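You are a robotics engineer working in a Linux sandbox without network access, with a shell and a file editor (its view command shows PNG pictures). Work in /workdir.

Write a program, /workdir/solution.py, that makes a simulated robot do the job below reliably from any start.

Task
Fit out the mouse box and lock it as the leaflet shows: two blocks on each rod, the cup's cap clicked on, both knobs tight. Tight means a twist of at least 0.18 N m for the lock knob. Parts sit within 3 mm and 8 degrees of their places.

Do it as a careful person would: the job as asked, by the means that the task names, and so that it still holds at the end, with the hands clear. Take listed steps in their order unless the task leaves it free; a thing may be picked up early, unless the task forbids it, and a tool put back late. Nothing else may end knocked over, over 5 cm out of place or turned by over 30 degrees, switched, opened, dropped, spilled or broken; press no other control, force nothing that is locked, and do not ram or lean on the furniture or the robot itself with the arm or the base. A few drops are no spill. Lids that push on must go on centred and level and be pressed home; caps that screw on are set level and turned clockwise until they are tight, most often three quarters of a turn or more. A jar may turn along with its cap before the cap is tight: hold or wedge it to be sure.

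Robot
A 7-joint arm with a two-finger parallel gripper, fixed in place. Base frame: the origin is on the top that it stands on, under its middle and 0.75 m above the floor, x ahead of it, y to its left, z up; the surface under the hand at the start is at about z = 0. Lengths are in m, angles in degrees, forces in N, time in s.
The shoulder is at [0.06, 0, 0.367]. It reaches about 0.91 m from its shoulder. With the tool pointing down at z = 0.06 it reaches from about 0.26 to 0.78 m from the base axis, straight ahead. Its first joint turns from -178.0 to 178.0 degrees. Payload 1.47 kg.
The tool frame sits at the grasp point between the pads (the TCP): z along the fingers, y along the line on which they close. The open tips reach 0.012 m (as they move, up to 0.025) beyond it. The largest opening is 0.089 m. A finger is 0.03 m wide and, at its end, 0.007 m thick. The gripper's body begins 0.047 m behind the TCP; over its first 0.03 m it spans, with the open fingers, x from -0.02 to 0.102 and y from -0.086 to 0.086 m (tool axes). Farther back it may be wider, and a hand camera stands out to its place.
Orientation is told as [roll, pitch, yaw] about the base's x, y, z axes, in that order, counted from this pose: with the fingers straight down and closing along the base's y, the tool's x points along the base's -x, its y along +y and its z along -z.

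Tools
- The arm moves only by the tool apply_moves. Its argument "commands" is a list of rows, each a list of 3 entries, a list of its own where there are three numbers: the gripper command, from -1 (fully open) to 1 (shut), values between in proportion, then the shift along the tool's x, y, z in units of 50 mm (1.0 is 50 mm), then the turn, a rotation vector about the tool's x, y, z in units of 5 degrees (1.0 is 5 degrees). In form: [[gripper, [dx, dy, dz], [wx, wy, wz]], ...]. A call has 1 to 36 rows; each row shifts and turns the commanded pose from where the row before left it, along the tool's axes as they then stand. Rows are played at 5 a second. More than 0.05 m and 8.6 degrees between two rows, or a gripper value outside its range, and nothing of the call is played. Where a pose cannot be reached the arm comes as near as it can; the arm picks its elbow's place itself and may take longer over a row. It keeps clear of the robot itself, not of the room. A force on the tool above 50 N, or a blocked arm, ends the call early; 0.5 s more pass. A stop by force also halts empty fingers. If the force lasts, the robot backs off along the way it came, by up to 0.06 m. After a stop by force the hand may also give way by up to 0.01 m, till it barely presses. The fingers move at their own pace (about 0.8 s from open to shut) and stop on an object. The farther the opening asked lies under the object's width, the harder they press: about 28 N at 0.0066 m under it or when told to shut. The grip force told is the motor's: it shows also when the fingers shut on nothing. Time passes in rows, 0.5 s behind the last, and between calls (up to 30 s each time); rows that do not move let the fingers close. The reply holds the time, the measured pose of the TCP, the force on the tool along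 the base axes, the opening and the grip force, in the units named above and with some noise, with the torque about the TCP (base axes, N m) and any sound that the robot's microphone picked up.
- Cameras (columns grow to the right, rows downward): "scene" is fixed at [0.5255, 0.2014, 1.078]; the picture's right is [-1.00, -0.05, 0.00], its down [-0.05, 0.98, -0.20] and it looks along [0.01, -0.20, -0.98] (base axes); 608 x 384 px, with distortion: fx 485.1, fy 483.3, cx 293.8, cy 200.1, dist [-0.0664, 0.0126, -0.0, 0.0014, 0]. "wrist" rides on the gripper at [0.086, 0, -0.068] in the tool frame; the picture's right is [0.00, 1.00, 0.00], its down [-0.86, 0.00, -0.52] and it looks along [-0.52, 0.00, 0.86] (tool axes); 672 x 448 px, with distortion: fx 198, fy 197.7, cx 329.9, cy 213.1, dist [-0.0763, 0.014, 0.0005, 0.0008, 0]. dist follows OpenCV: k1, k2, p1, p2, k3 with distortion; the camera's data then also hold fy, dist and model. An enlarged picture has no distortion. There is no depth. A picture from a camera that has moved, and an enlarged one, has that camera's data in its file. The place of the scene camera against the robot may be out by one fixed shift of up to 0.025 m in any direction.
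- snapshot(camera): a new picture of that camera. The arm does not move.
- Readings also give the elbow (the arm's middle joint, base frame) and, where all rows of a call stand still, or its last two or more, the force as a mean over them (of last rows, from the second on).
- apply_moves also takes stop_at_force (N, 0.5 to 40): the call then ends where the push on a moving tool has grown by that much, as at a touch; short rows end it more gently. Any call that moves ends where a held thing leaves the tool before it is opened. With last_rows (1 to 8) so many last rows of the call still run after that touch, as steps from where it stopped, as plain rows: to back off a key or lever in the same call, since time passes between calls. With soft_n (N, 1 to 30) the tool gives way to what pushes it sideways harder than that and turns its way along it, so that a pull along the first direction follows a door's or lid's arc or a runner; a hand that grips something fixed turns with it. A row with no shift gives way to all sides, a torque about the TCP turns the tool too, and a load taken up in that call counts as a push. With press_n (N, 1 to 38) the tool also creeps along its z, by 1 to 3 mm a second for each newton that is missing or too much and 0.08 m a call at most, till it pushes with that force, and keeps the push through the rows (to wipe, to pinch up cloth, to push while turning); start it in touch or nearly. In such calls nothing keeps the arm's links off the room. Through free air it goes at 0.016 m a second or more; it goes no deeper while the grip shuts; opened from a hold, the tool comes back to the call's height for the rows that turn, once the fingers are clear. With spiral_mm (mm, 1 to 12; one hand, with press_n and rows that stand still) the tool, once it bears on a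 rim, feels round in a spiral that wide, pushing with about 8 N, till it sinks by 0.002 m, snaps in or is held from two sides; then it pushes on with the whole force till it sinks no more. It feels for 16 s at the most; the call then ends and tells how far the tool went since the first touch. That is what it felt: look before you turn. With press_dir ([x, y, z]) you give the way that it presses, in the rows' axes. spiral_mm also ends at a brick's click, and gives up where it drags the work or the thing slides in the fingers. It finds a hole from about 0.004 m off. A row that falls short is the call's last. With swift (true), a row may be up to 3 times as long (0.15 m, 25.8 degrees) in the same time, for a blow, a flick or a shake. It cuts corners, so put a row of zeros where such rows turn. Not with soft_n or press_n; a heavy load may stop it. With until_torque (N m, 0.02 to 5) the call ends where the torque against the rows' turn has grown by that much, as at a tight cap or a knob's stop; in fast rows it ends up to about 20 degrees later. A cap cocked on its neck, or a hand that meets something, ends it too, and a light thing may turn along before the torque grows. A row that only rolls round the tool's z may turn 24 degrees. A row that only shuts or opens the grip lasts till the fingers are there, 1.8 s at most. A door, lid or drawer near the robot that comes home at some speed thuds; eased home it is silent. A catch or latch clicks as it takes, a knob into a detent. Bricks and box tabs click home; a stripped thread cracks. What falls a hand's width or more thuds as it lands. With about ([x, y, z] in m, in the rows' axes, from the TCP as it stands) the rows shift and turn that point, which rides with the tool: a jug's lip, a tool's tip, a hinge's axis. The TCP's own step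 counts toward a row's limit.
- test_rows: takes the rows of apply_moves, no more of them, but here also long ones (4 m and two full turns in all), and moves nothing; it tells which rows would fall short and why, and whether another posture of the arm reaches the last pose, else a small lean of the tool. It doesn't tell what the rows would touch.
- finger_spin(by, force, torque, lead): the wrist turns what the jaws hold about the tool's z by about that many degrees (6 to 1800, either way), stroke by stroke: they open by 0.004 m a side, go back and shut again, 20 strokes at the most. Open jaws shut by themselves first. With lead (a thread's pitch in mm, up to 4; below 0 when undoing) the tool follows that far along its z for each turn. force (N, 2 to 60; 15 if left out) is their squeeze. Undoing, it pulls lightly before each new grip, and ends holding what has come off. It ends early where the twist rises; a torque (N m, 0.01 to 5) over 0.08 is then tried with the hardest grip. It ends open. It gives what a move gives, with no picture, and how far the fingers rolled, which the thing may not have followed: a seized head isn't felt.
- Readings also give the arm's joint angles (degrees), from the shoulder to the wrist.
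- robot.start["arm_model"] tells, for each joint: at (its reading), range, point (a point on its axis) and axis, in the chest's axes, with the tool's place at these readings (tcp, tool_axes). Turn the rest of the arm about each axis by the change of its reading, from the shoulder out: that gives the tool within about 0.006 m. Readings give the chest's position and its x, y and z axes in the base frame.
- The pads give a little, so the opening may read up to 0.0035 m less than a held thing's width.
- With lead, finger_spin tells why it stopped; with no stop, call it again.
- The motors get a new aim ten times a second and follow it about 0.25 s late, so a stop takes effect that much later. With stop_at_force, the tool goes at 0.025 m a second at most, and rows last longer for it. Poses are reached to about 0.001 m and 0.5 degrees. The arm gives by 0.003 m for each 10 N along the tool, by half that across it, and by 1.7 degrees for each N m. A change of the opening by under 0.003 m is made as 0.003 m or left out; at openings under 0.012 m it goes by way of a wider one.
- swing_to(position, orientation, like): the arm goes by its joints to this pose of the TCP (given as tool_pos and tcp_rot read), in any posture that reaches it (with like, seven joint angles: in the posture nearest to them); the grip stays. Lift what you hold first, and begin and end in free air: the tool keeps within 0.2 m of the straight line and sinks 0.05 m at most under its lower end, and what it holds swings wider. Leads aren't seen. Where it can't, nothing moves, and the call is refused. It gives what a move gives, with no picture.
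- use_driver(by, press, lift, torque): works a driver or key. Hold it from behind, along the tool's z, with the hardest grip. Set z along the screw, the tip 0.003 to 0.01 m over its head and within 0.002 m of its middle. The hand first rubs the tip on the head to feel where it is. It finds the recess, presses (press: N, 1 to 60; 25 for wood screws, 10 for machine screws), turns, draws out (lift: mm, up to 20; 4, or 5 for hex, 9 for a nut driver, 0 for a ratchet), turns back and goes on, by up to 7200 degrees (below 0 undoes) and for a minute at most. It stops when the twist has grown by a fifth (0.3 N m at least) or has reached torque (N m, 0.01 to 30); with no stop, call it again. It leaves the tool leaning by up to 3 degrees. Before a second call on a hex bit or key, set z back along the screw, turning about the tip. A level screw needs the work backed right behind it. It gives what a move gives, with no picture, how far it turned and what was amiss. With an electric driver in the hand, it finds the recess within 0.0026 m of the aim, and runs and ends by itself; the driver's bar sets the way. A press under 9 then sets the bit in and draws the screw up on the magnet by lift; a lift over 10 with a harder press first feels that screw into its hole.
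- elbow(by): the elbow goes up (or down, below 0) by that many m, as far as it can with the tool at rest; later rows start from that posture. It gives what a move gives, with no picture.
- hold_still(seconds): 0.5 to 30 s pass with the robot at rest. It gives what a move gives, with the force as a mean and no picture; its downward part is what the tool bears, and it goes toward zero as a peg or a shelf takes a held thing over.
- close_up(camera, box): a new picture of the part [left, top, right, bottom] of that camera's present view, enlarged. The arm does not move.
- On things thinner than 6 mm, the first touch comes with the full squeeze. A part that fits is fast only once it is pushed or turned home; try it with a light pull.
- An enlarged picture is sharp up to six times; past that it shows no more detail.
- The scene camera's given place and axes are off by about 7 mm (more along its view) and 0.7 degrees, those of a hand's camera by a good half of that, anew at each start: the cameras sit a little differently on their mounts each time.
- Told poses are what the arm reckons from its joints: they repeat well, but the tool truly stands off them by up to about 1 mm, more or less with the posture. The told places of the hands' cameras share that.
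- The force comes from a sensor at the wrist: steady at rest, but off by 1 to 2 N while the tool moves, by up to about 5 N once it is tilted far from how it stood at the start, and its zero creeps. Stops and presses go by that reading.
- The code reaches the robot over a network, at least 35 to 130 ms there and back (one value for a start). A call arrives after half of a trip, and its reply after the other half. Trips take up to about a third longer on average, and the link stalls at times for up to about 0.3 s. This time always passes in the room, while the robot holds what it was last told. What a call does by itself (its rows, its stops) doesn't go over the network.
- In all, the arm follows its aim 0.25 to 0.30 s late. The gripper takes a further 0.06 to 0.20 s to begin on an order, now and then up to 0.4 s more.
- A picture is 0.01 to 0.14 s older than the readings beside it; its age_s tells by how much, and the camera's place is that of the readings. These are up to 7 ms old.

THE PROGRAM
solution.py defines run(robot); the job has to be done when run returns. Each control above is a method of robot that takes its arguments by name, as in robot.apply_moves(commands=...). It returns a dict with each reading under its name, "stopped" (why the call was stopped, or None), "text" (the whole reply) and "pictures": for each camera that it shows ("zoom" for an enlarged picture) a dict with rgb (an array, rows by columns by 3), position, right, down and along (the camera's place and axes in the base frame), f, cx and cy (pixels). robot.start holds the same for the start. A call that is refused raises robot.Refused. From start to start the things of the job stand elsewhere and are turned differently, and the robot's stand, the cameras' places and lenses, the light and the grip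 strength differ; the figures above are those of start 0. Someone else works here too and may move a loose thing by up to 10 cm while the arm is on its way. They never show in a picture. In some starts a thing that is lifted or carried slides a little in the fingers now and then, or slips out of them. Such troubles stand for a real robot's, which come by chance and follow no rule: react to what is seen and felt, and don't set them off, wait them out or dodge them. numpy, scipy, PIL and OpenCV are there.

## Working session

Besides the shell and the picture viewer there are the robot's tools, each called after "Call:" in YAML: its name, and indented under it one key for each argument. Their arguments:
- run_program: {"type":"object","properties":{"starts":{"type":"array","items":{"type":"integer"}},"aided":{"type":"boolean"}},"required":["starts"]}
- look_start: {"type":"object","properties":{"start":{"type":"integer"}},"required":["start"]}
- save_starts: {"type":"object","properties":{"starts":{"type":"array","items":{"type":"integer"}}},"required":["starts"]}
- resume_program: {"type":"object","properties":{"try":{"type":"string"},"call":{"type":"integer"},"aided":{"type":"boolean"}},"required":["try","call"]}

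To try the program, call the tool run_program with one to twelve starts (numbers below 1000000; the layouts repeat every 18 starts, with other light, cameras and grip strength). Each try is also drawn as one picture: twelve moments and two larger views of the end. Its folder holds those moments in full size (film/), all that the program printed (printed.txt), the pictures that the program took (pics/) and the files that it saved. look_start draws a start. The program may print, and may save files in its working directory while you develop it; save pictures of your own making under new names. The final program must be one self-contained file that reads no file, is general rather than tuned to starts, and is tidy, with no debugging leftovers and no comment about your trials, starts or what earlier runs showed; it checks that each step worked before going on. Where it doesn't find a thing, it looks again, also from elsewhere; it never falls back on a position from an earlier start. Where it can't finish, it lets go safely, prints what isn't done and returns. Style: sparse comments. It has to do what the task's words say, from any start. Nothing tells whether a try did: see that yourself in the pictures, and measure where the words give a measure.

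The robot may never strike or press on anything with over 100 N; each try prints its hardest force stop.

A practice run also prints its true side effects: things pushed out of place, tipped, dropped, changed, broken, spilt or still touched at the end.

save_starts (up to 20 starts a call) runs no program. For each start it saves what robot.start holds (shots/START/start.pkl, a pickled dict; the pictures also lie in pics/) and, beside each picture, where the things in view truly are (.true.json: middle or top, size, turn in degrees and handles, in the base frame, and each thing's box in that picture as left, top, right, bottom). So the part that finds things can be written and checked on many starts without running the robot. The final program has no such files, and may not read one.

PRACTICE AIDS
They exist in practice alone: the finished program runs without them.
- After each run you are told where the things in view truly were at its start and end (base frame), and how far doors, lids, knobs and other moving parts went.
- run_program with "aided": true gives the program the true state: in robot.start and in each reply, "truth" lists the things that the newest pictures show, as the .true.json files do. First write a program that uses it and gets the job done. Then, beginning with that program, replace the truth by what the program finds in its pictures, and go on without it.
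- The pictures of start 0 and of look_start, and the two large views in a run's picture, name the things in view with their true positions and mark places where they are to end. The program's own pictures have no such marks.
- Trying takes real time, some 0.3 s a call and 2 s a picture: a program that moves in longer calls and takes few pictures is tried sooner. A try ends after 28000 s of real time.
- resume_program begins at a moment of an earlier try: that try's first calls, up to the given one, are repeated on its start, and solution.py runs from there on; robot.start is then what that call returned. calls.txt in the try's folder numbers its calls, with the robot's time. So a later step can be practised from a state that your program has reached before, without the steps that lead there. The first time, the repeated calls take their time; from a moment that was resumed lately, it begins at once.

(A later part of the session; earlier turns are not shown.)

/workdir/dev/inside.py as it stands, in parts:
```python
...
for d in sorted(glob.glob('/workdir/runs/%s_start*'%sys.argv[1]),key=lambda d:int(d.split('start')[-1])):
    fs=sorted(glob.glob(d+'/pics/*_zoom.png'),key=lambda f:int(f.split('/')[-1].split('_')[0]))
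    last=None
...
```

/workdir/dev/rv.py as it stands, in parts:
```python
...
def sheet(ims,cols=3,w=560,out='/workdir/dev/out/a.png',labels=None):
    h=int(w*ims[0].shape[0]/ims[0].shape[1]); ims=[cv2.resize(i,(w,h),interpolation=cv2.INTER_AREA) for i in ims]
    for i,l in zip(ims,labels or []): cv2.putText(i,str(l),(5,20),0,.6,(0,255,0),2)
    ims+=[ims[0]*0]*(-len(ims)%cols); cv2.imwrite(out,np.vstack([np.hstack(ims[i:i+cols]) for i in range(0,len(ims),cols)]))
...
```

View /workdir/dev/out/a.png

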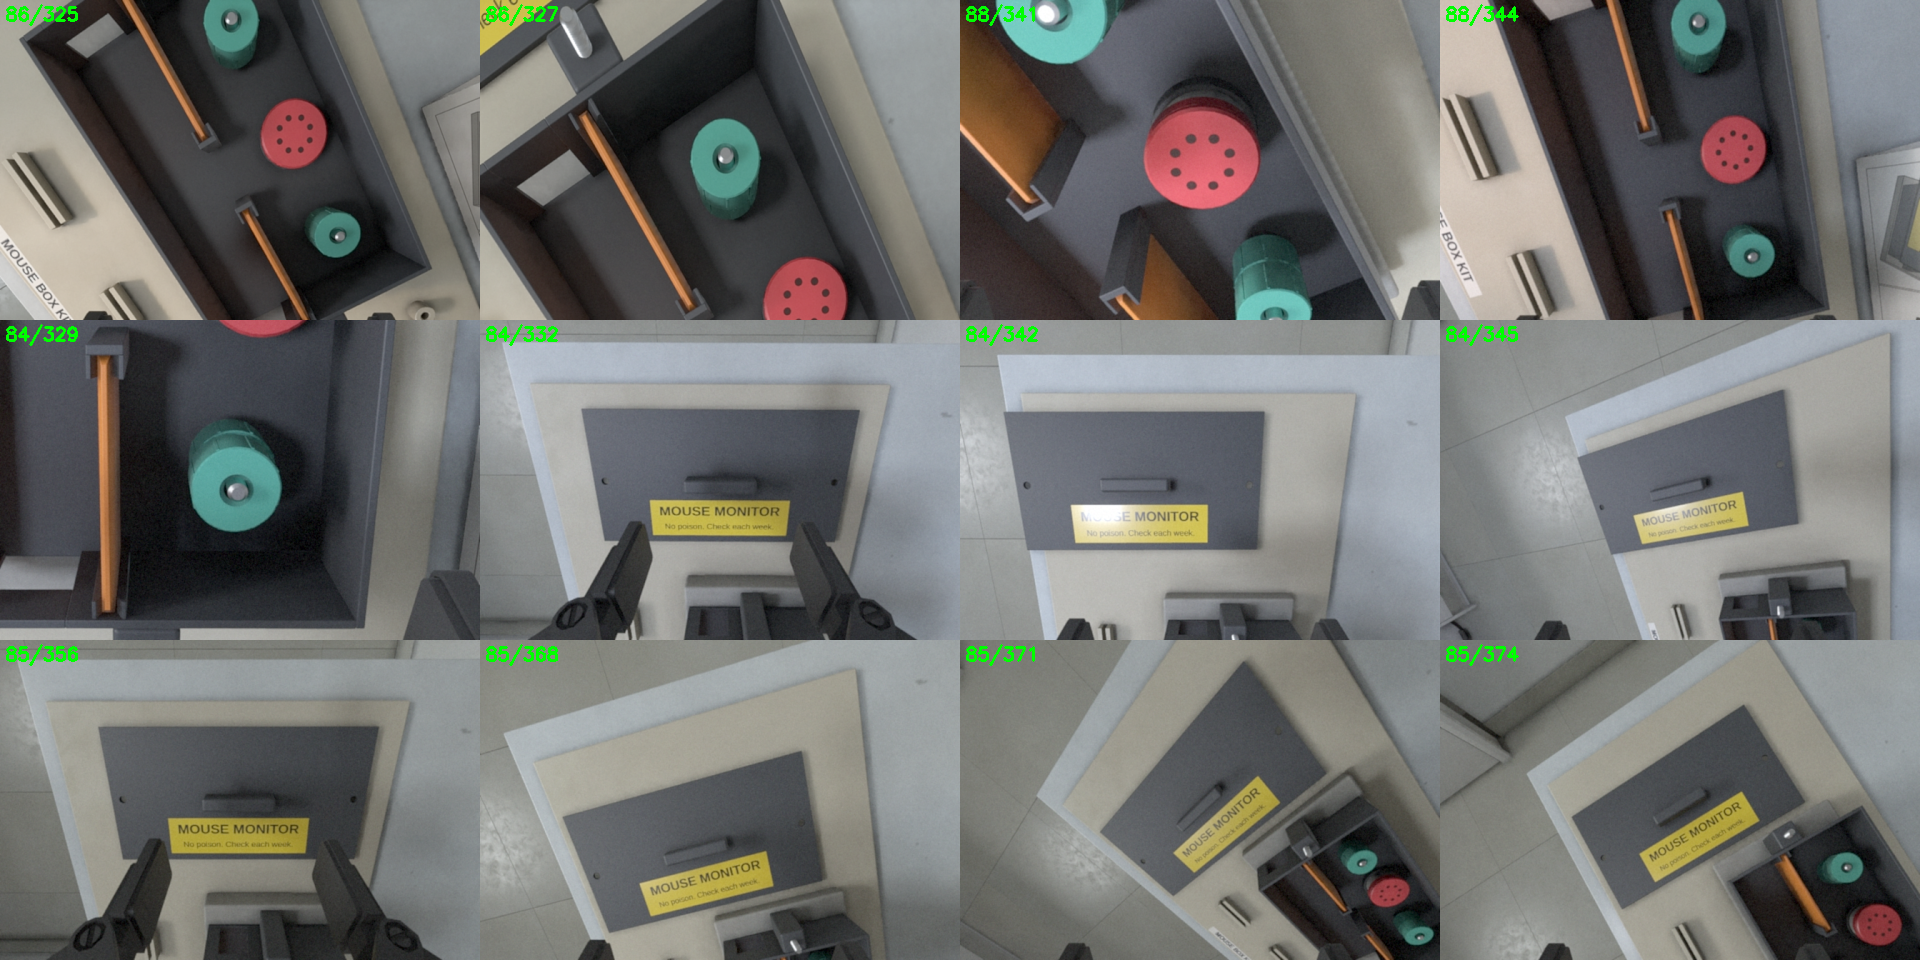

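Call:
run_program:
  starts: [180004,360005,540006,720007,900008,90009,1804,3605,5406,7207,9008,909]

```text
start 180004: the program ran to its end; ended at 912 s after 429 calls; force stops 0; side effects: none; picture: runs/039_start180004/film.png
truly, at the start (base frame, m): baffle middle [0.433, 0.454, 0.03], turned -135.0 degrees; bait rod middle [0.417, 0.12, 0.029], turned -135.0 degrees; bait block middle [0.316, 0.193, 0.013], turned -140.0 degrees; bait block middle [0.414, 0.497, 0.013], turned -159.0 degrees; baffle middle [0.345, 0.366, 0.03], turned -135.0 degrees; bait rod middle [0.378, 0.081, 0.029], turned -135.0 degrees; bait block middle [0.35, 0.152, 0.013], turned 137.0 degrees; bait block middle [0.368, 0.438, 0.013], turned 107.0 degrees; lure cup middle [0.25, 0.313, 0.018], turned -135.0 degrees; box lid middle [0.65, 0.509, 0.017], turned -45.0 degrees; lock knob middle [0.286, 0.045, 0.014], turned 78.0 degrees; lock knob middle [0.239, 0.122, 0.014], turned -135.0 degrees; vented cap middle [0.212, 0.219, 0.01], turned -135.0 degrees; mouse box middle [0.495, 0.304, 0.051], turned -135.0 degrees; mouse box kit board middle [0.463, 0.336, 0.01], turned -135.0 degrees; leaflet middle [0.491, -0.032, 0.133], turned -135.0 degrees
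truly, at the end (base frame, m): box lid middle [0.495, 0.303, 0.093], turned -135.0 degrees; lock knob middle [0.58, 0.389, 0.093], turned 26.0 degrees; lock knob middle [0.41, 0.219, 0.093], turned -171.0 degrees; mouse box middle [0.495, 0.304, 0.051], turned -135.0 degrees; mouse box kit board middle [0.463, 0.336, 0.01], turned -135.0 degrees; leaflet middle [0.491, -0.032, 0.133], turned -135.0 degrees; old toothbrush middle [0.191, -0.064, 0.008], turned -131.0 degrees
truly, parts that move: blue cold water paddle turns from 0 (shut) to 20 (open) degrees: -0 at the start, -0 to -0 on the way, -0 at the end
the baffle slipped out
the arm fell short: None
The box is fitted out and locked.

start 360005: the program ran to its end; ended at 651 s after 420 calls; force stops 0; side effects: none; picture: runs/039_start360005/film.png
truly, at the start (base frame, m): baffle middle [0.433, 0.454, 0.03], turned -135.0 degrees; bait rod middle [0.417, 0.12, 0.029], turned -135.0 degrees; bait block middle [0.378, 0.186, 0.013], turned -9.0 degrees; bait block middle [0.234, 0.296, 0.013], turned 177.0 degrees; baffle middle [0.345, 0.366, 0.03], turned -135.0 degrees; bait rod middle [0.378, 0.081, 0.029], turned -135.0 degrees; bait block middle [0.327, 0.122, 0.013], turned -135.0 degrees; bait block middle [0.298, 0.17, 0.013], turned -77.0 degrees; lure cup middle [0.269, 0.254, 0.018], turned -115.0 degrees; box lid middle [0.678, 0.477, 0.017], turned -44.0 degrees; lock knob middle [0.269, 0.037, 0.014], turned -95.0 degrees; lock knob middle [0.239, 0.122, 0.014], turned -135.0 degrees; vented cap middle [0.222, 0.191, 0.01], turned -59.0 degrees; mouse box kit board middle [0.463, 0.336, 0.01], turned -135.0 degrees; mouse box middle [0.495, 0.304, 0.051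], turned -135.0 degrees; leaflet middle [0.491, -0.032, 0.133], turned -135.0 degrees
truly, at the end (base frame, m): baffle middle [0.441, 0.267, 0.056], turned 45.0 degrees; bait rod middle [0.445, 0.146, 0.029], turned -126.0 degrees; bait block middle [0.378, 0.186, 0.013], turned -9.0 degrees; bait block middle [0.234, 0.296, 0.013], turned 177.0 degrees; baffle middle [0.532, 0.358, 0.056], turned -135.0 degrees; bait rod middle [0.562, 0.329, 0.055], turned -124.0 degrees; bait block middle [0.327, 0.122, 0.013], turned -135.0 degrees; bait block middle [0.298, 0.17, 0.013], turned -77.0 degrees; lure cup middle [0.269, 0.254, 0.018], turned -115.0 degrees; box lid middle [0.678, 0.477, 0.017], turned -44.0 degrees; lock knob middle [0.269, 0.038, 0.014], turned -95.0 degrees; lock knob middle [0.239, 0.122, 0.014], turned -135.0 degrees; vented cap middle [0.222, 0.191, 0.01], turned -59.0 degrees; mouse box middle [0.495, 0.304, 0.051], turned -135.0 degrees; mouse box kit board middle [0.463, 0.336, 0.01], turned -135.0 degrees; red hot water paddle middle [0.852, 0.21, 0.2], turned to -0.0 degrees (shut 0.0, open 20.0)
truly, parts that move: blue cold water paddle turns from 0 (shut) to 20 (open) degrees: -0 at the start, -0 to -0 on the way, -0 at the end; red hot water paddle turns from 0 (shut) to 20 (open) degrees: -0 at the start, -0 to -0 on the way, -0 at the end; spray bottle trigger turns from 0 (shut) to 20 (open) degrees: -0 at the start, -0 to -0 on the way, -0 at the end
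the baffle slipped out
the baffle is not where it was put
the rod slipped out
the rod could not be gripped where it lay
the rod was not found
Not done: rod, block, block, block, block, cup, cap, lid, knob, knob

start 540006: the program ran to its end; ended at 858 s after 412 calls; force stops 0; side effects: none; picture: runs/039_start540006/film.png
truly, at the start (base frame, m): baffle middle [0.627, 0.015, 0.03], turned 180.0 degrees; bait rod middle [0.38, -0.21, 0.029], turned 180.0 degrees; bait block middle [0.38, -0.145, 0.013], turned 180.0 degrees; bait block middle [0.703, 0.024, 0.013], turned 13.0 degrees; baffle middle [0.503, 0.015, 0.03], turned 180.0 degrees; bait rod middle [0.325, -0.21, 0.029], turned 180.0 degrees; bait block middle [0.333, 0.069, 0.013], turned 19.0 degrees; bait block middle [0.318, -0.083, 0.013], turned 180.0 degrees; lure cup middle [0.544, 0.063, 0.018], turned 37.0 degrees; box lid middle [0.82, -0.1, 0.017], turned -90.0 degrees; lock knob middle [0.266, -0.169, 0.014], turned 124.0 degrees; lock knob middle [0.255, -0.083, 0.014], turned 180.0 degrees; vented cap middle [0.305, 0.005, 0.01], turned 180.0 degrees; mouse box kit board middle [0.565, -0.09, 0.01], turned 180.0 degrees; mouse box middle [0.565, -0.135, 0.051], turned 180.0 degrees
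truly, at the end (base frame, m): box lid middle [0.564, -0.135, 0.093], turned 180.0 degrees; lock knob middle [0.685, -0.135, 0.093], turned 90.0 degrees; lock knob middle [0.445, -0.135, 0.093], turned 154.0 degrees; mouse box middle [0.565, -0.135, 0.051], turned -180.0 degrees; mouse box kit board middle [0.565, -0.09, 0.01], turned 180.0 degrees; leaflet middle [0.325, -0.37, 0.133], turned 180.0 degrees; blue cold water paddle middle [0.648, -0.45, 0.2], turned to -0.0 degrees (shut 0.0, open 20.0); old toothbrush middle [0.09, -0.18, 0.008], turned -176.0 degrees; red hot water paddle middle [0.75, -0.454, 0.2], turned to -0.0 degrees (shut 0.0, open 20.0)
truly, parts that move: blue cold water paddle turns from 0 (shut) to 20 (open) degrees: -0 at the start, -0 to -0 on the way, -0 at the end; red hot water paddle turns from 0 (shut) to 20 (open) degrees: -0 at the start, -0 to -0 on the way, -0 at the end
the block slipped out
The box is fitted out and locked.

start 720007: the program ran to its end; ended at 868 s after 397 calls; force stops 0; side effects: none; picture: runs/039_start720007/film.png
truly, at the start (base frame, m): baffle middle [0.627, 0.015, 0.03], turned 180.0 degrees; bait rod middle [0.38, -0.21, 0.029], turned 180.0 degrees; bait block middle [0.396, -0.083, 0.013], turned 129.0 degrees; bait block middle [0.478, -0.019, 0.013], turned 79.0 degrees; baffle middle [0.503, 0.015, 0.03], turned 180.0 degrees; bait rod middle [0.325, -0.21, 0.029], turned 180.0 degrees; bait block middle [0.318, -0.145, 0.013], turned 180.0 degrees; bait block middle [0.355, 0.028, 0.013], turned -128.0 degrees; lure cup middle [0.517, 0.056, 0.018], turned -52.0 degrees; box lid middle [0.82, -0.1, 0.017], turned -90.0 degrees; lock knob middle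 [0.25, -0.132, 0.014], turned -168.0 degrees; lock knob middle [0.255, -0.083, 0.014], turned 180.0 degrees; vented cap middle [0.295, -0.027, 0.01], turned -86.0 degrees; mouse box middle [0.565, -0.135, 0.051], turned 180.0 degrees; mouse box kit board middle [0.565, -0.09, 0.01], turned 180.0 degrees; leaflet middle [0.325, -0.37, 0.133], turned 180.0 degrees
truly, at the end (base frame, m): box lid middle [0.565, -0.135, 0.093], turned -180.0 degrees; lock knob middle [0.685, -0.135, 0.093], turned 154.0 degrees; lock knob middle [0.445, -0.135, 0.093], turned 164.0 degrees; mouse box middle [0.565, -0.135, 0.051], turned 180.0 degrees; mouse box kit board middle [0.565, -0.09, 0.01], turned 180.0 degrees; leaflet middle [0.325, -0.37, 0.133], turned 180.0 degrees; blue cold water paddle middle [0.648, -0.45, 0.2], turned to -0.0 degrees (shut 0.0, open 20.0); old toothbrush middle [0.09, -0.18, 0.008], turned -176.0 degrees; red hot water paddle middle [0.75, -0.454, 0.2], turned to -0.0 degrees (shut 0.0, open 20.0)
truly, parts that move: blue cold water paddle turns from 0 (shut) to 20 (open) degrees: -0 at the start, -0 to -0 on the way, -0 at the end; red hot water paddle turns from 0 (shut) to 20 (open) degrees: -0 at the start, -0 to -0 on the way, -0 at the end
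The box is fitted out and locked.

start 900008: the program ran to its end; ended at 895 s after 413 calls; force stops 0; side effects: none; picture: runs/039_start900008/film.png
truly, at the start (base frame, m): baffle middle [0.433, 0.454, 0.03], turned -135.0 degrees; bait rod middle [0.417, 0.12, 0.029], turned -135.0 degrees; bait block middle [0.208, 0.286, 0.013], turned 117.0 degrees; bait block middle [0.349, 0.186, 0.013], turned -22.0 degrees; baffle middle [0.345, 0.366, 0.03], turned -135.0 degrees; bait rod middle [0.378, 0.081, 0.029], turned -135.0 degrees; bait block middle [0.327, 0.122, 0.013], turned -135.0 degrees; bait block middle [0.269, 0.204, 0.013], turned -17.0 degrees; lure cup middle [0.26, 0.311, 0.018], turned -29.0 degrees; box lid middle [0.651, 0.509, 0.017], turned -45.0 degrees; lock knob middle [0.308, 0.069, 0.014], turned -102.0 degrees; lock knob middle [0.26, 0.109, 0.014], turned 122.0 degrees; vented cap middle [0.212, 0.219, 0.01], turned -135.0 degrees; mouse box kit board middle [0.463, 0.336, 0.01], turned -135.0 degrees; mouse box middle [0.495, 0.304, 0.051], turned -135.0 degrees
truly, at the end (base frame, m): box lid middle [0.495, 0.305, 0.093], turned -135.0 degrees; lock knob middle [0.58, 0.389, 0.093], turned -145.0 degrees; lock knob middle [0.41, 0.219, 0.093], turned 100.0 degrees; mouse box middle [0.495, 0.304, 0.051], turned -135.0 degrees; mouse box kit board middle [0.463, 0.336, 0.01], turned -135.0 degrees; leaflet middle [0.491, -0.032, 0.133], turned -135.0 degrees; blue cold water paddle middle [0.776, 0.14, 0.2], turned to -0.0 degrees (shut 0.0, open 20.0); old toothbrush middle [0.191, -0.064, 0.008], turned -131.0 degrees; red hot water paddle middle [0.852, 0.21, 0.2], turned to -0.0 degrees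 (shut 0.0, open 20.0)
truly, parts that move: blue cold water paddle turns from 0 (shut) to 20 (open) degrees: -0 at the start, -0 to -0 on the way, -0 at the end; red hot water paddle turns from 0 (shut) to 20 (open) degrees: -0 at the start, -0 to -0 on the way, -0 at the end; spray bottle trigger turns from 0 (shut) to 20 (open) degrees: -0 at the start, -0 to -0 on the way, -0 at the end
the block was not between the fingers
The box is fitted out and locked.

start 90009: the program ran to its end; ended at 546 s after 375 calls; force stops 0; side effects: none; picture: runs/039_start90009/film.png
truly, at the start (base frame, m): baffle middle [0.433, 0.454, 0.03], turned -135.0 degrees; bait rod middle [0.417, 0.12, 0.029], turned -135.0 degrees; bait block middle [0.387, 0.159, 0.013], turned -127.0 degrees; bait block middle [0.223, 0.31, 0.013], turned 39.0 degrees; baffle middle [0.345, 0.366, 0.03], turned -135.0 degrees; bait rod middle [0.378, 0.081, 0.029], turned -135.0 degrees; bait block middle [0.322, 0.132, 0.013], turned -168.0 degrees; bait block middle [0.284, 0.166, 0.013], turned -135.0 degrees; lure cup middle [0.284, 0.245, 0.018], turned 138.0 degrees; box lid middle [0.662, 0.546, 0.017], turned -50.0 degrees; lock knob middle [0.281, 0.042, 0.014], turned -37.0 degrees; lock knob middle [0.239, 0.122, 0.014], turned -135.0 degrees; vented cap middle [0.212, 0.219, 0.01], turned -135.0 degrees
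truly, at the end (base frame, m): baffle middle [0.532, 0.359, 0.056], turned -135.0 degrees; bait rod middle [0.562, 0.329, 0.055], turned -118.0 degrees; bait block middle [0.387, 0.159, 0.013], turned -127.0 degrees; bait block middle [0.223, 0.31, 0.013], turned 39.0 degrees; baffle middle [0.44, 0.267, 0.056], turned -135.0 degrees; bait rod middle [0.391, 0.095, 0.029], turned -135.0 degrees; bait block middle [0.322, 0.132, 0.013], turned -168.0 degrees; bait block middle [0.284, 0.166, 0.013], turned -135.0 degrees; lure cup middle [0.284, 0.245, 0.018], turned 138.0 degrees; box lid middle [0.662, 0.546, 0.017], turned -50.0 degrees; lock knob middle [0.281, 0.042, 0.014], turned -37.0 degrees; lock knob middle [0.239, 0.122, 0.014], turned -135.0 degrees; vented cap middle [0.212, 0.219, 0.01], turned -135.0 degrees; mouse box middle [0.495, 0.304, 0.051], turned -135.0 degrees; mouse box kit board middle [0.463, 0.336, 0.01], turned -135.0 degrees; red hot water paddle middle [0.851, 0.21, 0.2], turned to -0.0 degrees (shut 0.0, open 20.0)
truly, parts that move: blue cold water paddle turns from 0 (shut) to 20 (open) degrees: -0 at the start, -0 to -0 on the way, -0 at the end; red hot water paddle turns from 0 (shut) to 20 (open) degrees: -0 at the start, -0 to -0 on the way, -0 at the end
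the rod slipped out
the rod slipped out
the rod was not found
Not done: rod, block, block, block, block, cup, cap, lid, knob, knob

start 1804: the program ran to its end; ended at 1007 s after 503 calls; force stops 0; side effects: none; picture: runs/039_start1804/film.png
truly, at the start (base frame, m): baffle middle [0.433, 0.454, 0.03], turned -135.0 degrees; bait rod middle [0.417, 0.12, 0.029], turned -135.0 degrees; bait block middle [0.316, 0.193, 0.013], turned -140.0 degrees; bait block middle [0.414, 0.497, 0.013], turned -159.0 degrees; baffle middle [0.345, 0.366, 0.03], turned -135.0 degrees; bait rod middle [0.378, 0.081, 0.029], turned -135.0 degrees; bait block middle [0.35, 0.152, 0.013], turned 137.0 degrees; bait block middle [0.368, 0.438, 0.013], turned 107.0 degrees; lure cup middle [0.25, 0.313, 0.018], turned -135.0 degrees; box lid middle [0.651, 0.509, 0.017], turned -45.0 degrees; lock knob middle [0.286, 0.045, 0.014], turned 78.0 degrees; lock knob middle [0.239, 0.122, 0.014], turned -135.0 degrees; vented cap middle [0.212, 0.219, 0.01], turned -135.0 degrees; mouse box kit board middle [0.463, 0.336, 0.01], turned -135.0 degrees; mouse box middle [0.495, 0.304, 0.051], turned -135.0 degrees
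truly, at the end (base frame, m): box lid middle [0.495, 0.304, 0.093], turned -135.0 degrees; lock knob middle [0.58, 0.389, 0.093], turned 21.0 degrees; lock knob middle [0.41, 0.219, 0.093], turned -168.0 degrees; mouse box middle [0.495, 0.304, 0.051], turned -135.0 degrees; mouse box kit board middle [0.463, 0.336, 0.01], turned -135.0 degrees; leaflet middle [0.491, -0.032, 0.133], turned -135.0 degrees; blue cold water paddle middle [0.776, 0.14, 0.2], turned to -0.0 degrees (shut 0.0, open 20.0); old toothbrush middle [0.191, -0.064, 0.008], turned -131.0 degrees; red hot water paddle middle [0.852, 0.21, 0.2], turned to -0.0 degrees (shut 0.0, open 20.0)
truly, parts that move: blue cold water paddle turns from 0 (shut) to 20 (open) degrees: -0 at the start, -0 to -0 on the way, -0 at the end; red hot water paddle turns from 0 (shut) to 20 (open) degrees: -0 at the start, -0 to -0 on the way, -0 at the end
the baffle slipped out
the baffle is not where it was put
the baffle was not between the fingers
the rod slipped out
the knob is not where it was
The box is fitted out and locked.

start 3605: the program ran to its end; ended at 867 s after 395 calls; force stops 0; side effects: none; picture: runs/039_start3605/film.png
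truly, at the start (base frame, m): baffle middle [0.433, 0.454, 0.03], turned -135.0 degrees; bait rod middle [0.417, 0.12, 0.029], turned -135.0 degrees; bait block middle [0.378, 0.186, 0.013], turned -9.0 degrees; bait block middle [0.234, 0.296, 0.013], turned 177.0 degrees; baffle middle [0.345, 0.366, 0.03], turned -135.0 degrees; bait rod middle [0.378, 0.081, 0.029], turned -135.0 degrees; bait block middle [0.327, 0.122, 0.013], turned -135.0 degrees; bait block middle [0.298, 0.17, 0.013], turned -77.0 degrees; lure cup middle [0.269, 0.254, 0.018], turned -115.0 degrees; box lid middle [0.678, 0.477, 0.017], turned -44.0 degrees; lock knob middle [0.269, 0.038, 0.014], turned -95.0 degrees; lock knob middle [0.239, 0.122, 0.014], turned -135.0 degrees; vented cap middle [0.222, 0.191, 0.01], turned -58.0 degrees; leaflet middle [0.491, -0.032, 0.133], turned -135.0 degrees; blue cold water paddle middle [0.776, 0.14, 0.2], turned to -0.0 degrees (shut 0.0, open 20.0); grey and yellow cloth middle [0.704, -0.105, 0.011], its own corners [[0.694, 0.0, 0.003], [0.664, 0.039, 0.006], [0.762, -0.015, 0.003], [0.663, -0.019, 0.008]], 32% lying open
truly, at the end (base frame, m): box lid middle [0.495, 0.304, 0.093], turned -135.0 degrees; lock knob middle [0.41, 0.219, 0.093], turned -142.0 degrees; lock knob middle [0.58, 0.389, 0.093], turned 129.0 degrees; mouse box middle [0.495, 0.304, 0.051], turned -135.0 degrees; mouse box kit board middle [0.463, 0.336, 0.01], turned -135.0 degrees; leaflet middle [0.491, -0.032, 0.133], turned -135.0 degrees; blue cold water paddle middle [0.776, 0.14, 0.2], turned to -0.0 degrees (shut 0.0, open 20.0); old toothbrush middle [0.191, -0.064, 0.008], turned -131.0 degrees; red hot water paddle middle [0.851, 0.21, 0.2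], turned to -0.0 degrees (shut 0.0, open 20.0)
truly, parts that move: blue cold water paddle turns from 0 (shut) to 20 (open) degrees: -0 at the start, -0 to -0 on the way, -0 at the end; red hot water paddle turns from 0 (shut) to 20 (open) degrees: -0 at the start, -0 to -0 on the way, -0 at the end
The box is fitted out and locked.

start 5406: the program ran to its end; ended at 857 s after 391 calls; force stops 0; side effects: none; picture: runs/039_start5406/film.png
truly, at the start (base frame, m): baffle middle [0.627, 0.015, 0.03], turned 180.0 degrees; bait rod middle [0.38, -0.21, 0.029], turned 180.0 degrees; bait block middle [0.38, -0.145, 0.013], turned 180.0 degrees; bait block middle [0.703, 0.024, 0.013], turned 13.0 degrees; baffle middle [0.503, 0.015, 0.03], turned 180.0 degrees; bait rod middle [0.325, -0.21, 0.029], turned 180.0 degrees; bait block middle [0.333, 0.069, 0.013], turned 19.0 degrees; bait block middle [0.318, -0.083, 0.013], turned 180.0 degrees; lure cup middle [0.544, 0.063, 0.018], turned 37.0 degrees; box lid middle [0.82, -0.1, 0.017], turned -90.0 degrees; lock knob middle [0.266, -0.169, 0.014], turned 124.0 degrees; lock knob middle [0.255, -0.083, 0.014], turned 180.0 degrees; vented cap middle [0.305, 0.005, 0.01], turned 180.0 degrees; mouse box middle [0.565, -0.135, 0.051], turned 180.0 degrees; mouse box kit board middle [0.565, -0.09, 0.01], turned 180.0 degrees
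truly, at the end (base frame, m): box lid middle [0.566, -0.136, 0.093], turned 180.0 degrees; lock knob middle [0.685, -0.135, 0.093], turned 99.0 degrees; lock knob middle [0.445, -0.135, 0.093], turned 158.0 degrees; mouse box middle [0.565, -0.135, 0.051], turned 180.0 degrees; mouse box kit board middle [0.565, -0.09, 0.01], turned 180.0 degrees; leaflet middle [0.325, -0.37, 0.133], turned 180.0 degrees; blue cold water paddle middle [0.648, -0.45, 0.2], turned to -0.0 degrees (shut 0.0, open 20.0); old toothbrush middle [0.09, -0.18, 0.008], turned -176.0 degrees; red hot water paddle middle [0.75, -0.454, 0.2], turned to -0.0 degrees (shut 0.0, open 20.0)
truly, parts that move: blue cold water paddle turns from 0 (shut) to 20 (open) degrees: -0 at the start, -0 to -0 on the way, -0 at the end; red hot water paddle turns from 0 (shut) to 20 (open) degrees: -0 at the start, -0 to -0 on the way, -0 at the end
The box is fitted out and locked.

start 7207: the program ran to its end; ended at 851 s after 407 calls; force stops 0; side effects: none; picture: runs/039_start7207/film.png
truly, at the start (base frame, m): baffle middle [0.627, 0.015, 0.03], turned 180.0 degrees; bait rod middle [0.38, -0.21, 0.029], turned 180.0 degrees; bait block middle [0.396, -0.083, 0.013], turned 129.0 degrees; bait block middle [0.478, -0.019, 0.013], turned 79.0 degrees; baffle middle [0.503, 0.015, 0.03], turned 180.0 degrees; bait rod middle [0.325, -0.21, 0.029], turned 180.0 degrees; bait block middle [0.318, -0.145, 0.013], turned 180.0 degrees; bait block middle [0.355, 0.028, 0.013], turned -128.0 degrees; lure cup middle [0.517, 0.056, 0.018], turned -52.0 degrees; box lid middle [0.82, -0.1, 0.017], turned -90.0 degrees; lock knob middle [0.25, -0.132, 0.014], turned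 -168.0 degrees; lock knob middle [0.255, -0.083, 0.014], turned 180.0 degrees; vented cap middle [0.295, -0.027, 0.01], turned -86.0 degrees; mouse box middle [0.565, -0.135, 0.051], turned 180.0 degrees; mouse box kit board middle [0.565, -0.09, 0.01], turned 180.0 degrees; leaflet middle [0.325, -0.37, 0.133], turned 180.0 degrees
truly, at the end (base frame, m): box lid middle [0.564, -0.135, 0.093], turned -180.0 degrees; lock knob middle [0.685, -0.136, 0.093], turned -130.0 degrees; lock knob middle [0.445, -0.135, 0.093], turned 159.0 degrees; mouse box middle [0.565, -0.135, 0.051], turned 180.0 degrees; mouse box kit board middle [0.565, -0.09, 0.01], turned 180.0 degrees; leaflet middle [0.325, -0.37, 0.133], turned 180.0 degrees; blue cold water paddle middle [0.648, -0.45, 0.2], turned to -0.0 degrees (shut 0.0, open 20.0); old toothbrush middle [0.09, -0.18, 0.008], turned -176.0 degrees; red hot water paddle middle [0.75, -0.454, 0.2], turned to -0.0 degrees (shut 0.0, open 20.0)
truly, parts that move: blue cold water paddle turns from 0 (shut) to 20 (open) degrees: -0 at the start, -0 to -0 on the way, -0 at the end; red hot water paddle turns from 0 (shut) to 20 (open) degrees: -0 at the start, -0 to -0 on the way, -0 at the end
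the knob was not between the fingers
The box is fitted out and locked.

start 9008: the program ran to its end; ended at 903 s after 412 calls; force stops 0; side effects: none; picture: runs/039_start9008/film.png
truly, at the start (base frame, m): baffle middle [0.433, 0.454, 0.03], turned -135.0 degrees; bait block middle [0.208, 0.286, 0.013], turned 117.0 degrees; bait block middle [0.349, 0.186, 0.013], turned -21.0 degrees; baffle middle [0.345, 0.366, 0.03], turned -135.0 degrees; bait block middle [0.327, 0.122, 0.013], turned -135.0 degrees; bait block middle [0.269, 0.204, 0.013], turned -17.0 degrees; lure cup middle [0.26, 0.311, 0.018], turned -29.0 degrees; box lid middle [0.65, 0.509, 0.017], turned -45.0 degrees; lock knob middle [0.308, 0.069, 0.014], turned -102.0 degrees; lock knob middle [0.26, 0.109, 0.014], turned 122.0 degrees; vented cap middle [0.212, 0.219, 0.01], turned -135.0 degrees; leaflet middle [0.491, -0.032, 0.133], turned -135.0 degrees; blue cold water paddle middle [0.776, 0.14, 0.2], turned to -0.0 degrees (shut 0.0, open 20.0); mouse box middle [0.495, 0.304, 0.051], turned -135.0 degrees; mouse box kit board middle [0.463, 0.336, 0.01], turned -135.0 degrees; red hot water paddle middle [0.851, 0.21, 0.2], turned to -0.0 degrees (shut 0.0, open 20.0)
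truly, at the end (base frame, m): box lid middle [0.495, 0.305, 0.093], turned -135.0 degrees; lock knob middle [0.58, 0.389, 0.093], turned -161.0 degrees; lock knob middle [0.41, 0.219, 0.093], turned 91.0 degrees; mouse box middle [0.495, 0.304, 0.051], turned -135.0 degrees; mouse box kit board middle [0.463, 0.336, 0.01], turned -135.0 degrees; leaflet middle [0.491, -0.032, 0.133], turned -135.0 degrees; blue cold water paddle middle [0.776, 0.14, 0.2], turned to -0.0 degrees (shut 0.0, open 20.0); old toothbrush middle [0.191, -0.064, 0.008], turned -131.0 degrees; red hot water paddle middle [0.851, 0.21, 0.2], turned to -0.0 degrees (shut 0.0, open 20.0)
truly, parts that move: blue cold water paddle turns from 0 (shut) to 20 (open) degrees: -0 at the start, -0 to -0 on the way, -0 at the end; red hot water paddle turns from 0 (shut) to 20 (open) degrees: -0 at the start, -0 to -0 on the way, -0 at the end; spray bottle trigger turns from 0 (shut) to 20 (open) degrees: -0 at the start, -0 to -0 on the way, -0 at the end
the cup was not between the fingers
The box is fitted out and locked.

start 909: the program ran to its end; ended at 863 s after 391 calls; force stops 0; side effects: none; picture: runs/039_start909/film.png
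truly, at the start (base frame, m): baffle middle [0.433, 0.454, 0.03], turned -135.0 degrees; bait rod middle [0.417, 0.12, 0.029], turned -135.0 degrees; bait block middle [0.387, 0.159, 0.013], turned -127.0 degrees; bait block middle [0.223, 0.31, 0.013], turned 39.0 degrees; baffle middle [0.345, 0.366, 0.03], turned -135.0 degrees; bait rod middle [0.378, 0.081, 0.029], turned -135.0 degrees; bait block middle [0.322, 0.132, 0.013], turned -168.0 degrees; bait block middle [0.284, 0.166, 0.013], turned -135.0 degrees; lure cup middle [0.284, 0.245, 0.018], turned 138.0 degrees; box lid middle [0.662, 0.546, 0.017], turned -50.0 degrees; lock knob middle [0.281, 0.042, 0.014], turned -37.0 degrees; lock knob middle [0.239, 0.122, 0.014], turned -135.0 degrees; vented cap middle [0.212, 0.219, 0.01], turned -135.0 degrees; mouse box middle [0.495, 0.304, 0.051], turned -135.0 degrees; mouse box kit board middle [0.463, 0.336, 0.01], turned -135.0 degrees; blue cold water paddle middle [0.776, 0.14, 0.2], turned to -0.0 degrees (shut 0.0, open 20.0)
truly, at the end (base frame, m): box lid middle [0.496, 0.304, 0.093], turned -135.0 degrees; lock knob middle [0.58, 0.389, 0.093], turned -102.0 degrees; lock knob middle [0.41, 0.219, 0.093], turned -162.0 degrees; mouse box middle [0.495, 0.304, 0.051], turned -135.0 degrees; mouse box kit board middle [0.463, 0.336, 0.01], turned -135.0 degrees; leaflet middle [0.491, -0.032, 0.133], turned -135.0 degrees; blue cold water paddle middle [0.776, 0.14, 0.2], turned to -0.0 degrees (shut 0.0, open 20.0); old toothbrush middle [0.191, -0.064, 0.008], turned -131.0 degrees; red hot water paddle middle [0.851, 0.21, 0.2], turned to -0.0 degrees (shut 0.0, open 20.0)
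truly, parts that move: blue cold water paddle turns from 0 (shut) to 20 (open) degrees: -0 at the start, -0 to -0 on the way, -0 at the end; red hot water paddle turns from 0 (shut) to 20 (open) degrees: -0 at the start, -0 to -0 on the way, -0 at the end; spray bottle trigger turns from 0 (shut) to 20 (open) degrees: -0 at the start, -0 to -0 on the way, -0 at the end
The box is fitted out and locked.
```

```bash
cd /workdir && for s in 90009 360005; do echo $s $(ls runs/039_start$s/pics/*_zoom.png | sed 's/.*\///; s/_zoom.png//' | awk '$1>95' | tr '\n' ' '); done; ls runs/039_start90009/film; cat dev/src/35_search.py
```

```text
90009 097 106 109 122 125 133 136 148 151 158 164 167 170 174 177 181 184 188 191 194 202 208 211 214 218 221 224 228 231 234 238 241 244 249 252 255 259 262 265 269 272 275 278 282 285 288 291 294 298 301 304 307 310 314 317 320 323 327 330 333 336 339 344 347 350 353 356 360 363 366 369 372 376 380 383 386 389 392 395 398 402 405 408 411 414 417
360005 099 107 111 124 128 136 140 150 154 157 160 164 167 174 177 190 193 200 206 209 212 216 219 222 227 230 233 237 240 244 251 254 265 269 272 275 278 282 285 289 292 296 299 302 305 309 312 315 318 321 325 328 331 334 337 341 344 347 350 353 357 360 363 366 369 372 376 379 382 385 388 391 395 398 401 404 407 411 414 417 420 423 426 430 433 436 439 442 445 448 452 456 459 462 465
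00_0s.png
01_22s.png
02_49s.png
03_76s.png
04_103s.png
05_129s.png
06_174s.png
07_222s.png
08_278s.png
09_349s.png
10_440s.png
11_546s.png

# ---------------------------------------------------------------- searching for parts

def batches(count):
    return np.array_split(np.arange(count), count // 6000 + 1)


def shows_top(body, view, relief):
    """Whether the face that is turned to the camera has the cup's brown lure or the cap's ring of eight dots."""
    ring = apply(body.pose, circle(0, 0, np.sign(body.axis @ (view.eye - body.at)) * body.kind.size[2] / 2, 0.01)[:, :3])
    seen = np.flatnonzero(view.sees(ring, relief))
    if len(seen) < 16:
        return False
    grey, steel = (sample(view.channel(name), view.project(ring[seen])) for name in ('grey', 'steel'))
    if body.kind is CUP:
        return (steel < -0.3).mean() > 0.3
    return abs(np.mean((grey - grey.mean()) * np.exp(16j * np.pi * seen / len(ring)))) > 0.035


def wrong_way_up(body, views, relief):
    facing = np.array([body.axis @ unit(view.eye - body.at) for view in views])
    tops = np.array([shows_top(body, view, relief) for view in views])
    return (tops & (facing < -0.3)).any() or facing.max() > 0.6 and not tops.any()


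def unsteadiness(body, relief):
    """0 for a pose that can last; more for one that floats, would topple or is sunk in something."""
    cloud = body.cloud
    heights = relief.under(cloud)
    sunk = max(0, (np.minimum(heights, BOARD_TOP) - cloud[:, 2]).max())
    touching = cloud[relief.under(cloud, 3) > cloud[:, 2] + sunk - 0.003]
    if not len(touching):
        return 1
    overhang = -cv2.pointPolygonTest(cv2.convexHull(np.float32(touching[:, :2] / MM)), tuple(body.at[:2] / MM), True)
    excess = max(0, overhang - 1.5) + max(0, sunk / MM - 2)
    foot = cloud[cloud[:, 2].argmin()]
    if body.kind is ROD and (body.tilt > 10 or foot[2] > 0.025):  # rims and ledges look like a rod but would not hold one
        excess += max(0, (foot[2] - relief.under(foot + circle(0, 0, 0, 0.006, 8)[:, :3]).min()) / MM - 10)
    return (0.12 if body.kind is ROD else 0.03) * excess + max(0, (heights > cloud[:, 2] + 0.002).mean() - 0.3)


class Search:
    """Scores many poses of one kind of part near a point against some views, leaving out what is known."""

    def __init__(self, kind, views, relief, known, centre, radius):
        self.kind, self.views, self.relief, self.centre, self.radius = kind, views, relief, centre, radius
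        known = [body for body in known if body.kind is kind or not kind.colour and body.kind not in (LID, ROD_HOLDER)]
        self.free = [view.clear * (1 - view.cover(known)) for view in views]
        self.depths = [free * view.depths(relief) for view, free in zip(views, self.free)]
        self.masks = [free * cv2.GaussianBlur(view.cue(kind, centre), (0, 0), 1.5)
                      for view, free in zip(views, self.free) if kind is not ROD_HOLDER]
        self.random = np.random.default_rng(0)

    def votes(self, R, at, blur):
        """For each pose, how well its edges and its colour agree with what is in sight."""
        kind, sums = self.kind, np.zeros((2, 2, len(at)))
        sketch, weights = kind.sketch[:, :6].astype(np.float32), kind.sketch[:, 6] / (kind.sketch[:, 6] > 0).sum()
        waist = sum(kind.pinches[0].patch[1:]) / 2
        for i, view in enumerate(self.views):
            grain = np.dstack([view.blurred_grain(blur, self.centre), self.depths[i]])
            colour = np.dstack([self.masks[i], self.depths[i]]) if self.masks else None
            for some in batches(len(at)):
                centres, frames = apply(inverse(view.pose), at[some]), view.pose[:3, :3].T @ R[some]
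                if kind.round:
                    axes = frames[..., 2] * -np.sign(dot(frames[..., 2], centres))[:, None]
                    centres = centres + (frames[..., 2] - axes) * waist
                    near = unit(across(-centres, axes))
                    frames = np.stack([np.cross(near, axes), near, axes], -1)
                centres, frames = centres.astype(np.float32)[..., None], frames.astype(np.float32)

                def project(points):
                    v = frames @ points.T.astype(np.float32) + centres
                    depth = np.maximum(v[:, 2], 0.01)
                    return (v[:, :2] / depth[:, None] * view.f).transpose(0, 2, 1) + view.centre.astype(np.float32), depth

                pixels, depth = project(sketch[:, :3])
                values = sample(grain, pixels)
                seen = values[..., 2] > depth - 0.004
                votes = agreement(values, project(sketch[:, :3] + MM * sketch[:, 3:])[0] - pixels) * seen
                sums[0][:, some] += np.where(weights > 0, votes, votes.clip(0)) @ weights, seen @ weights.clip(0)
                if self.masks:
                    pixels, depth = project(kind.core)
                    values = sample(colour, pixels)
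                    seen = values[..., 1] > depth - 0.004
                    sums[1][:, some] += (values[..., 0] * seen).mean(1), seen.mean(1)
        return sums[:, 0] / np.maximum(sums[:, 1], 0.3 + 0.25 * len(self.views))

    def score(self, R, at, blur):
        return [1, 0.6] @ self.votes(R, at, blur)

    def merit(self, body):
        return self.score(body.pose[None, :3, :3], body.at[None], 0.6 * MM)[0]

    def quality(self, body, flat):
        """Fits a body to its edges; the share that match, less what speaks against it."""
        share = fit(body, self.views, self.relief, *(((2, 2, 0.1), (0.05, 0.05, 2)) if flat else (2, 4)), (2, 1, 0.6))
        edges, colour = self.votes(body.pose[None, :3, :3], body.at[None], 0.6 * MM)[:, 0]
        if self.masks and (self.kind is not ROD or body.tilt > 30):
            share *= min(1, colour / 0.6)
        if self.kind is ROD:
            in_sight = np.mean([len(contours(body, view, self.relief)[0]) for view in self.views])
            share *= np.clip(edges / 0.3, 0, 1) * min(1, in_sight / 40)
        if self.kind in (CUP, CAP) and wrong_way_up(body, self.views, self.relief):
            share -= 0.15
        return share - 0.05 * (not flat) - unsteadiness(body, self.relief)

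    def bench(self, spots):
        """The height of the board or the table, whichever a part at each spot rests on."""
        return BOARD_TOP * on_board(spots, 0.0015 if self.kind is ROD else 0.008)

    def flat(self, tilts=(0,)):
        """Poses that rest flat at some tilts; for a coloured part, only near its colour."""
        kind = self.kind
        spots = disc(*self.centre[:2], 0, self.radius, (2 if kind.round else 8 if kind is LID else 3) * MM)
        spots[:, 2] = np.maximum(self.relief.under(spots), self.bench(spots))
        spots = spots[(spots[:, 1] > BOARD[2] - 0.015) & (spots[:, 2] < 0.095)]
        coloured = np.full(len(spots), not self.masks)
        for view, mask in zip(self.views, self.masks):
            blobs = cv2.morphologyEx((mask > 0.5).astype(np.uint8), cv2.MORPH_OPEN, None)
            distance = sample(cv2.distanceTransform(1 - blobs, cv2.DIST_L2, 3), view.project(spots + kind.size.min() / 2 * UP))
            coloured |= distance < {LID: 0.05, ROD: 0.002}.get(kind, 0.012) * view.scale(self.centre)
        poses = []
        for tilt in tilts:
            endwise = kind.round and tilt != 90
            headings = [0] if endwise else range(0, 180 if kind.round or kind.either_way_up else 360, 10 if kind.round else 6)
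            at = spots[coloured | (kind is ROD and endwise)]
            for R in turn(np.outer(headings, UP)) @ turn(tilt * EX):
                poses.append((np.tile(R, (len(at), 1, 1)), at - (kind.hull @ R[2]).min() * UP))
        return map(np.concatenate, zip(*poses))

    def askew(self, seats, count=60000):
        """Poses of all sorts that lean on something or stick in a seat."""
        kind, random, poses = self.kind, self.random, []
        cloud = kind.cloud
        probes = np.vstack([cloud[random.integers(len(cloud), size=30)], kind.hull[::len(kind.hull) // 16 + 1]]) * 0.93
        for i, view in enumerate(self.views):
            pixels = grid(*map(np.arange, view.rgb.shape[:2]))[:, ::-1]
            weights = cv2.distanceTransform(np.uint8((self.masks or self.free)[i] > 0.5), cv2.DIST_L2, 3).ravel()
            weights = weights.clip(0, 0.01 * view.scale(self.centre)) ** 2.0
            weights *= apart(view.on_level(pixels, self.centre[2]), self.centre) < self.radius + 0.01
            for _ in batches(count // len(self.views) * weights.any()) if weights.any() else ():
                through = pixels[random.choice(len(pixels), 6000, p=weights / weights.sum(dtype=float))]
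                tilts = np.degrees(np.arccos(random.uniform(0.4 if kind is LID else -1, 1, 6000)))
                spins = np.where(random.random(6000) < 0.5, random.choice([0, 90, 180, 270], 6000), random.uniform(0, 360, 6000))
                R = Rotation.from_euler('zxz', np.c_[spins, tilts, random.uniform(0, 360, 6000)], degrees=True).as_matrix()
                middle, z = R @ kind.core.mean(0), random.uniform(0.01, 0.09, (6000, 1))
                for _ in range(2):
                    at = view.on_level(through, z) - middle
                    at[:, 2] += self.relief.shortfall(probes @ R.transpose(0, 2, 1) + at[:, None], 5 * (kind is LID))
                    z = (at + middle)[:, 2:].clip(0, 0.13)
                poses.append((R, at))
        for seat in seats:
            R = turn(random.normal(0, (12, 12, 3), (6000, 3)) * random.random((6000, 1)) * 2) @ seat.pose[:3, :3]
            foot = seat.at + (random.uniform(0, seat.entry, (6000, 1)) - kind.size[2] / 2) * UP
            poses.append((R, foot + R[..., 2] * kind.size[2] / 2 + random.normal(0, 2 * MM, (6000, 3))))
        return map(np.concatenate, zip(*poses)) if poses else ((), ())

    def anyhow(self, seats=()):
        """The best matches, however the part may lie."""
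        found = self.best(*self.flat(self.kind.rests), True, 4)
        for quality, body in self.best(*self.askew(seats), False, 5):
            found.append((quality, next((other for _, other in found if alike(body, other, 0.004, 5)), body)))
        for _, body in sorted(found, key=lambda lead: -lead[0])[:3 * (self.kind in LOOKALIKES)]:
            other = Body(self.kind, body.pose @ LOOKALIKES[self.kind])
            found.append((self.quality(other, abs((body.tilt + 1) % 90 - 1) < 0.5), other))
        return sorted(found, key=lambda lead: -lead[0])

    def best(self, R, at, flat, count):
        """Refines the likeliest poses that lie apart; returns their qualities and bodies, the best first."""
        if not len(at):
            return []
        kind, found = self.kind, []
        coarse, lever = (1.2 if kind.round else 6 if kind is LID else 3) * MM, kind.size.max() / 2
        order = np.argsort(-self.score(R, at, coarse))[:3000]
        cells = np.round(np.c_[at[order] / (5 * coarse), R[order, :, 2] * 3])
        order = order[np.sort(np.unique(cells, axis=0, return_index=True)[1])[:30 if flat else 120]]
        R, at, each = R[order], at[order], np.arange(len(order))
        for size in coarse * np.array([2, 2, 1.5, 1.5, 1, 1, 0.6, 0.4]):
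            noise = self.random.normal(0, size, (2, len(at), 40, 3)) * np.linspace(0, 1, 40)[:, None]
            turns = turn(np.degrees(noise[0] / lever).reshape(-1, 3) * (UP if flat else 1.5)).reshape(-1, 40, 3, 3) @ R[:, None]
            places = at[:, None] + noise[1] * [1, 1, not flat]
            places[..., 2] += flat * (self.bench(places) - self.bench(at)[:, None])
            scores = self.score(turns.reshape(-1, 3, 3), places.reshape(-1, 3), size / 2).reshape(-1, 40)
            R, at, scores = (values[each, scores.argmax(1)] for values in (turns, places, scores))
        while len(found) < count and scores.max() > (0.3 if kind.colour else 0.06):
            body = Body(kind, rigid(R[scores.argmax()], at[scores.argmax()]))
            scores[(np.linalg.norm(at - body.at, axis=1) < 0.012) & (R[..., 2] @ body.pose[:3, 2] > 0.95)] = -1
            if kind is LID:  # its long edges match even where it is far out along them
                shifts = np.outer(np.arange(-0.06, 0.06, 0.002), body.pose[:3, 0])
                body.pose = moved(body.pose, shifts[likeness(body, self.views, self.relief, shifts, 2 * MM).argmax()])
            found.append((self.quality(body, flat), body))
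        return sorted(found, key=lambda lead: -lead[0])
```

```bash
cd /workdir && cat > dev/pp.py <<'EOF'
import sys,glob,cv2,numpy as np
sys.path.insert(0,'/workdir/dev')
from rv import sheet
ns=sys.argv[2:]
sheet([(255*(cv2.imread('/workdir/runs/%s/pics/%03d_zoom.png'%(sys.argv[1],int(n)))/255.)**.7).astype(np.uint8) for n in ns],4,480,labels=ns)
EOF
python dev/pp.py 039_start90009 148 151 158 164 167 170 174 177 194 202 208 211; sed -n '150,166p;194,208p' runs/039_start90009/calls.txt | tr '\n' ';'
```

```text
150 193.3 s apply_moves;151 193.4 s close_up;152 193.5 s test_rows;153 196.4 s apply_moves;154 196.4 s close_up;155 196.6 s test_rows;156 200.8 s apply_moves;157 200.9 s close_up;158 205.1 s test_rows;159 207.9 s apply_moves;160 207.9 s close_up;161 208.1 s test_rows;162 214.5 s apply_moves;163 214.6 s close_up;164 214.7 s test_rows;165 217.5 s apply_moves;166 217.6 s close_up;194 258.6 s test_rows;195 262.9 s apply_moves;196 262.9 s close_up;197 267.0 s test_rows;198 269.8 s apply_moves;199 269.9 s close_up;200 270.0 s test_rows;201 275.5 s apply_moves;202 275.5 s close_up;203 275.7 s test_rows;204 277.9 s apply_moves;205 278.0 s close_up;206 282.0 s test_rows;207 283.9 s apply_moves;208 283.9 s close_up;
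```

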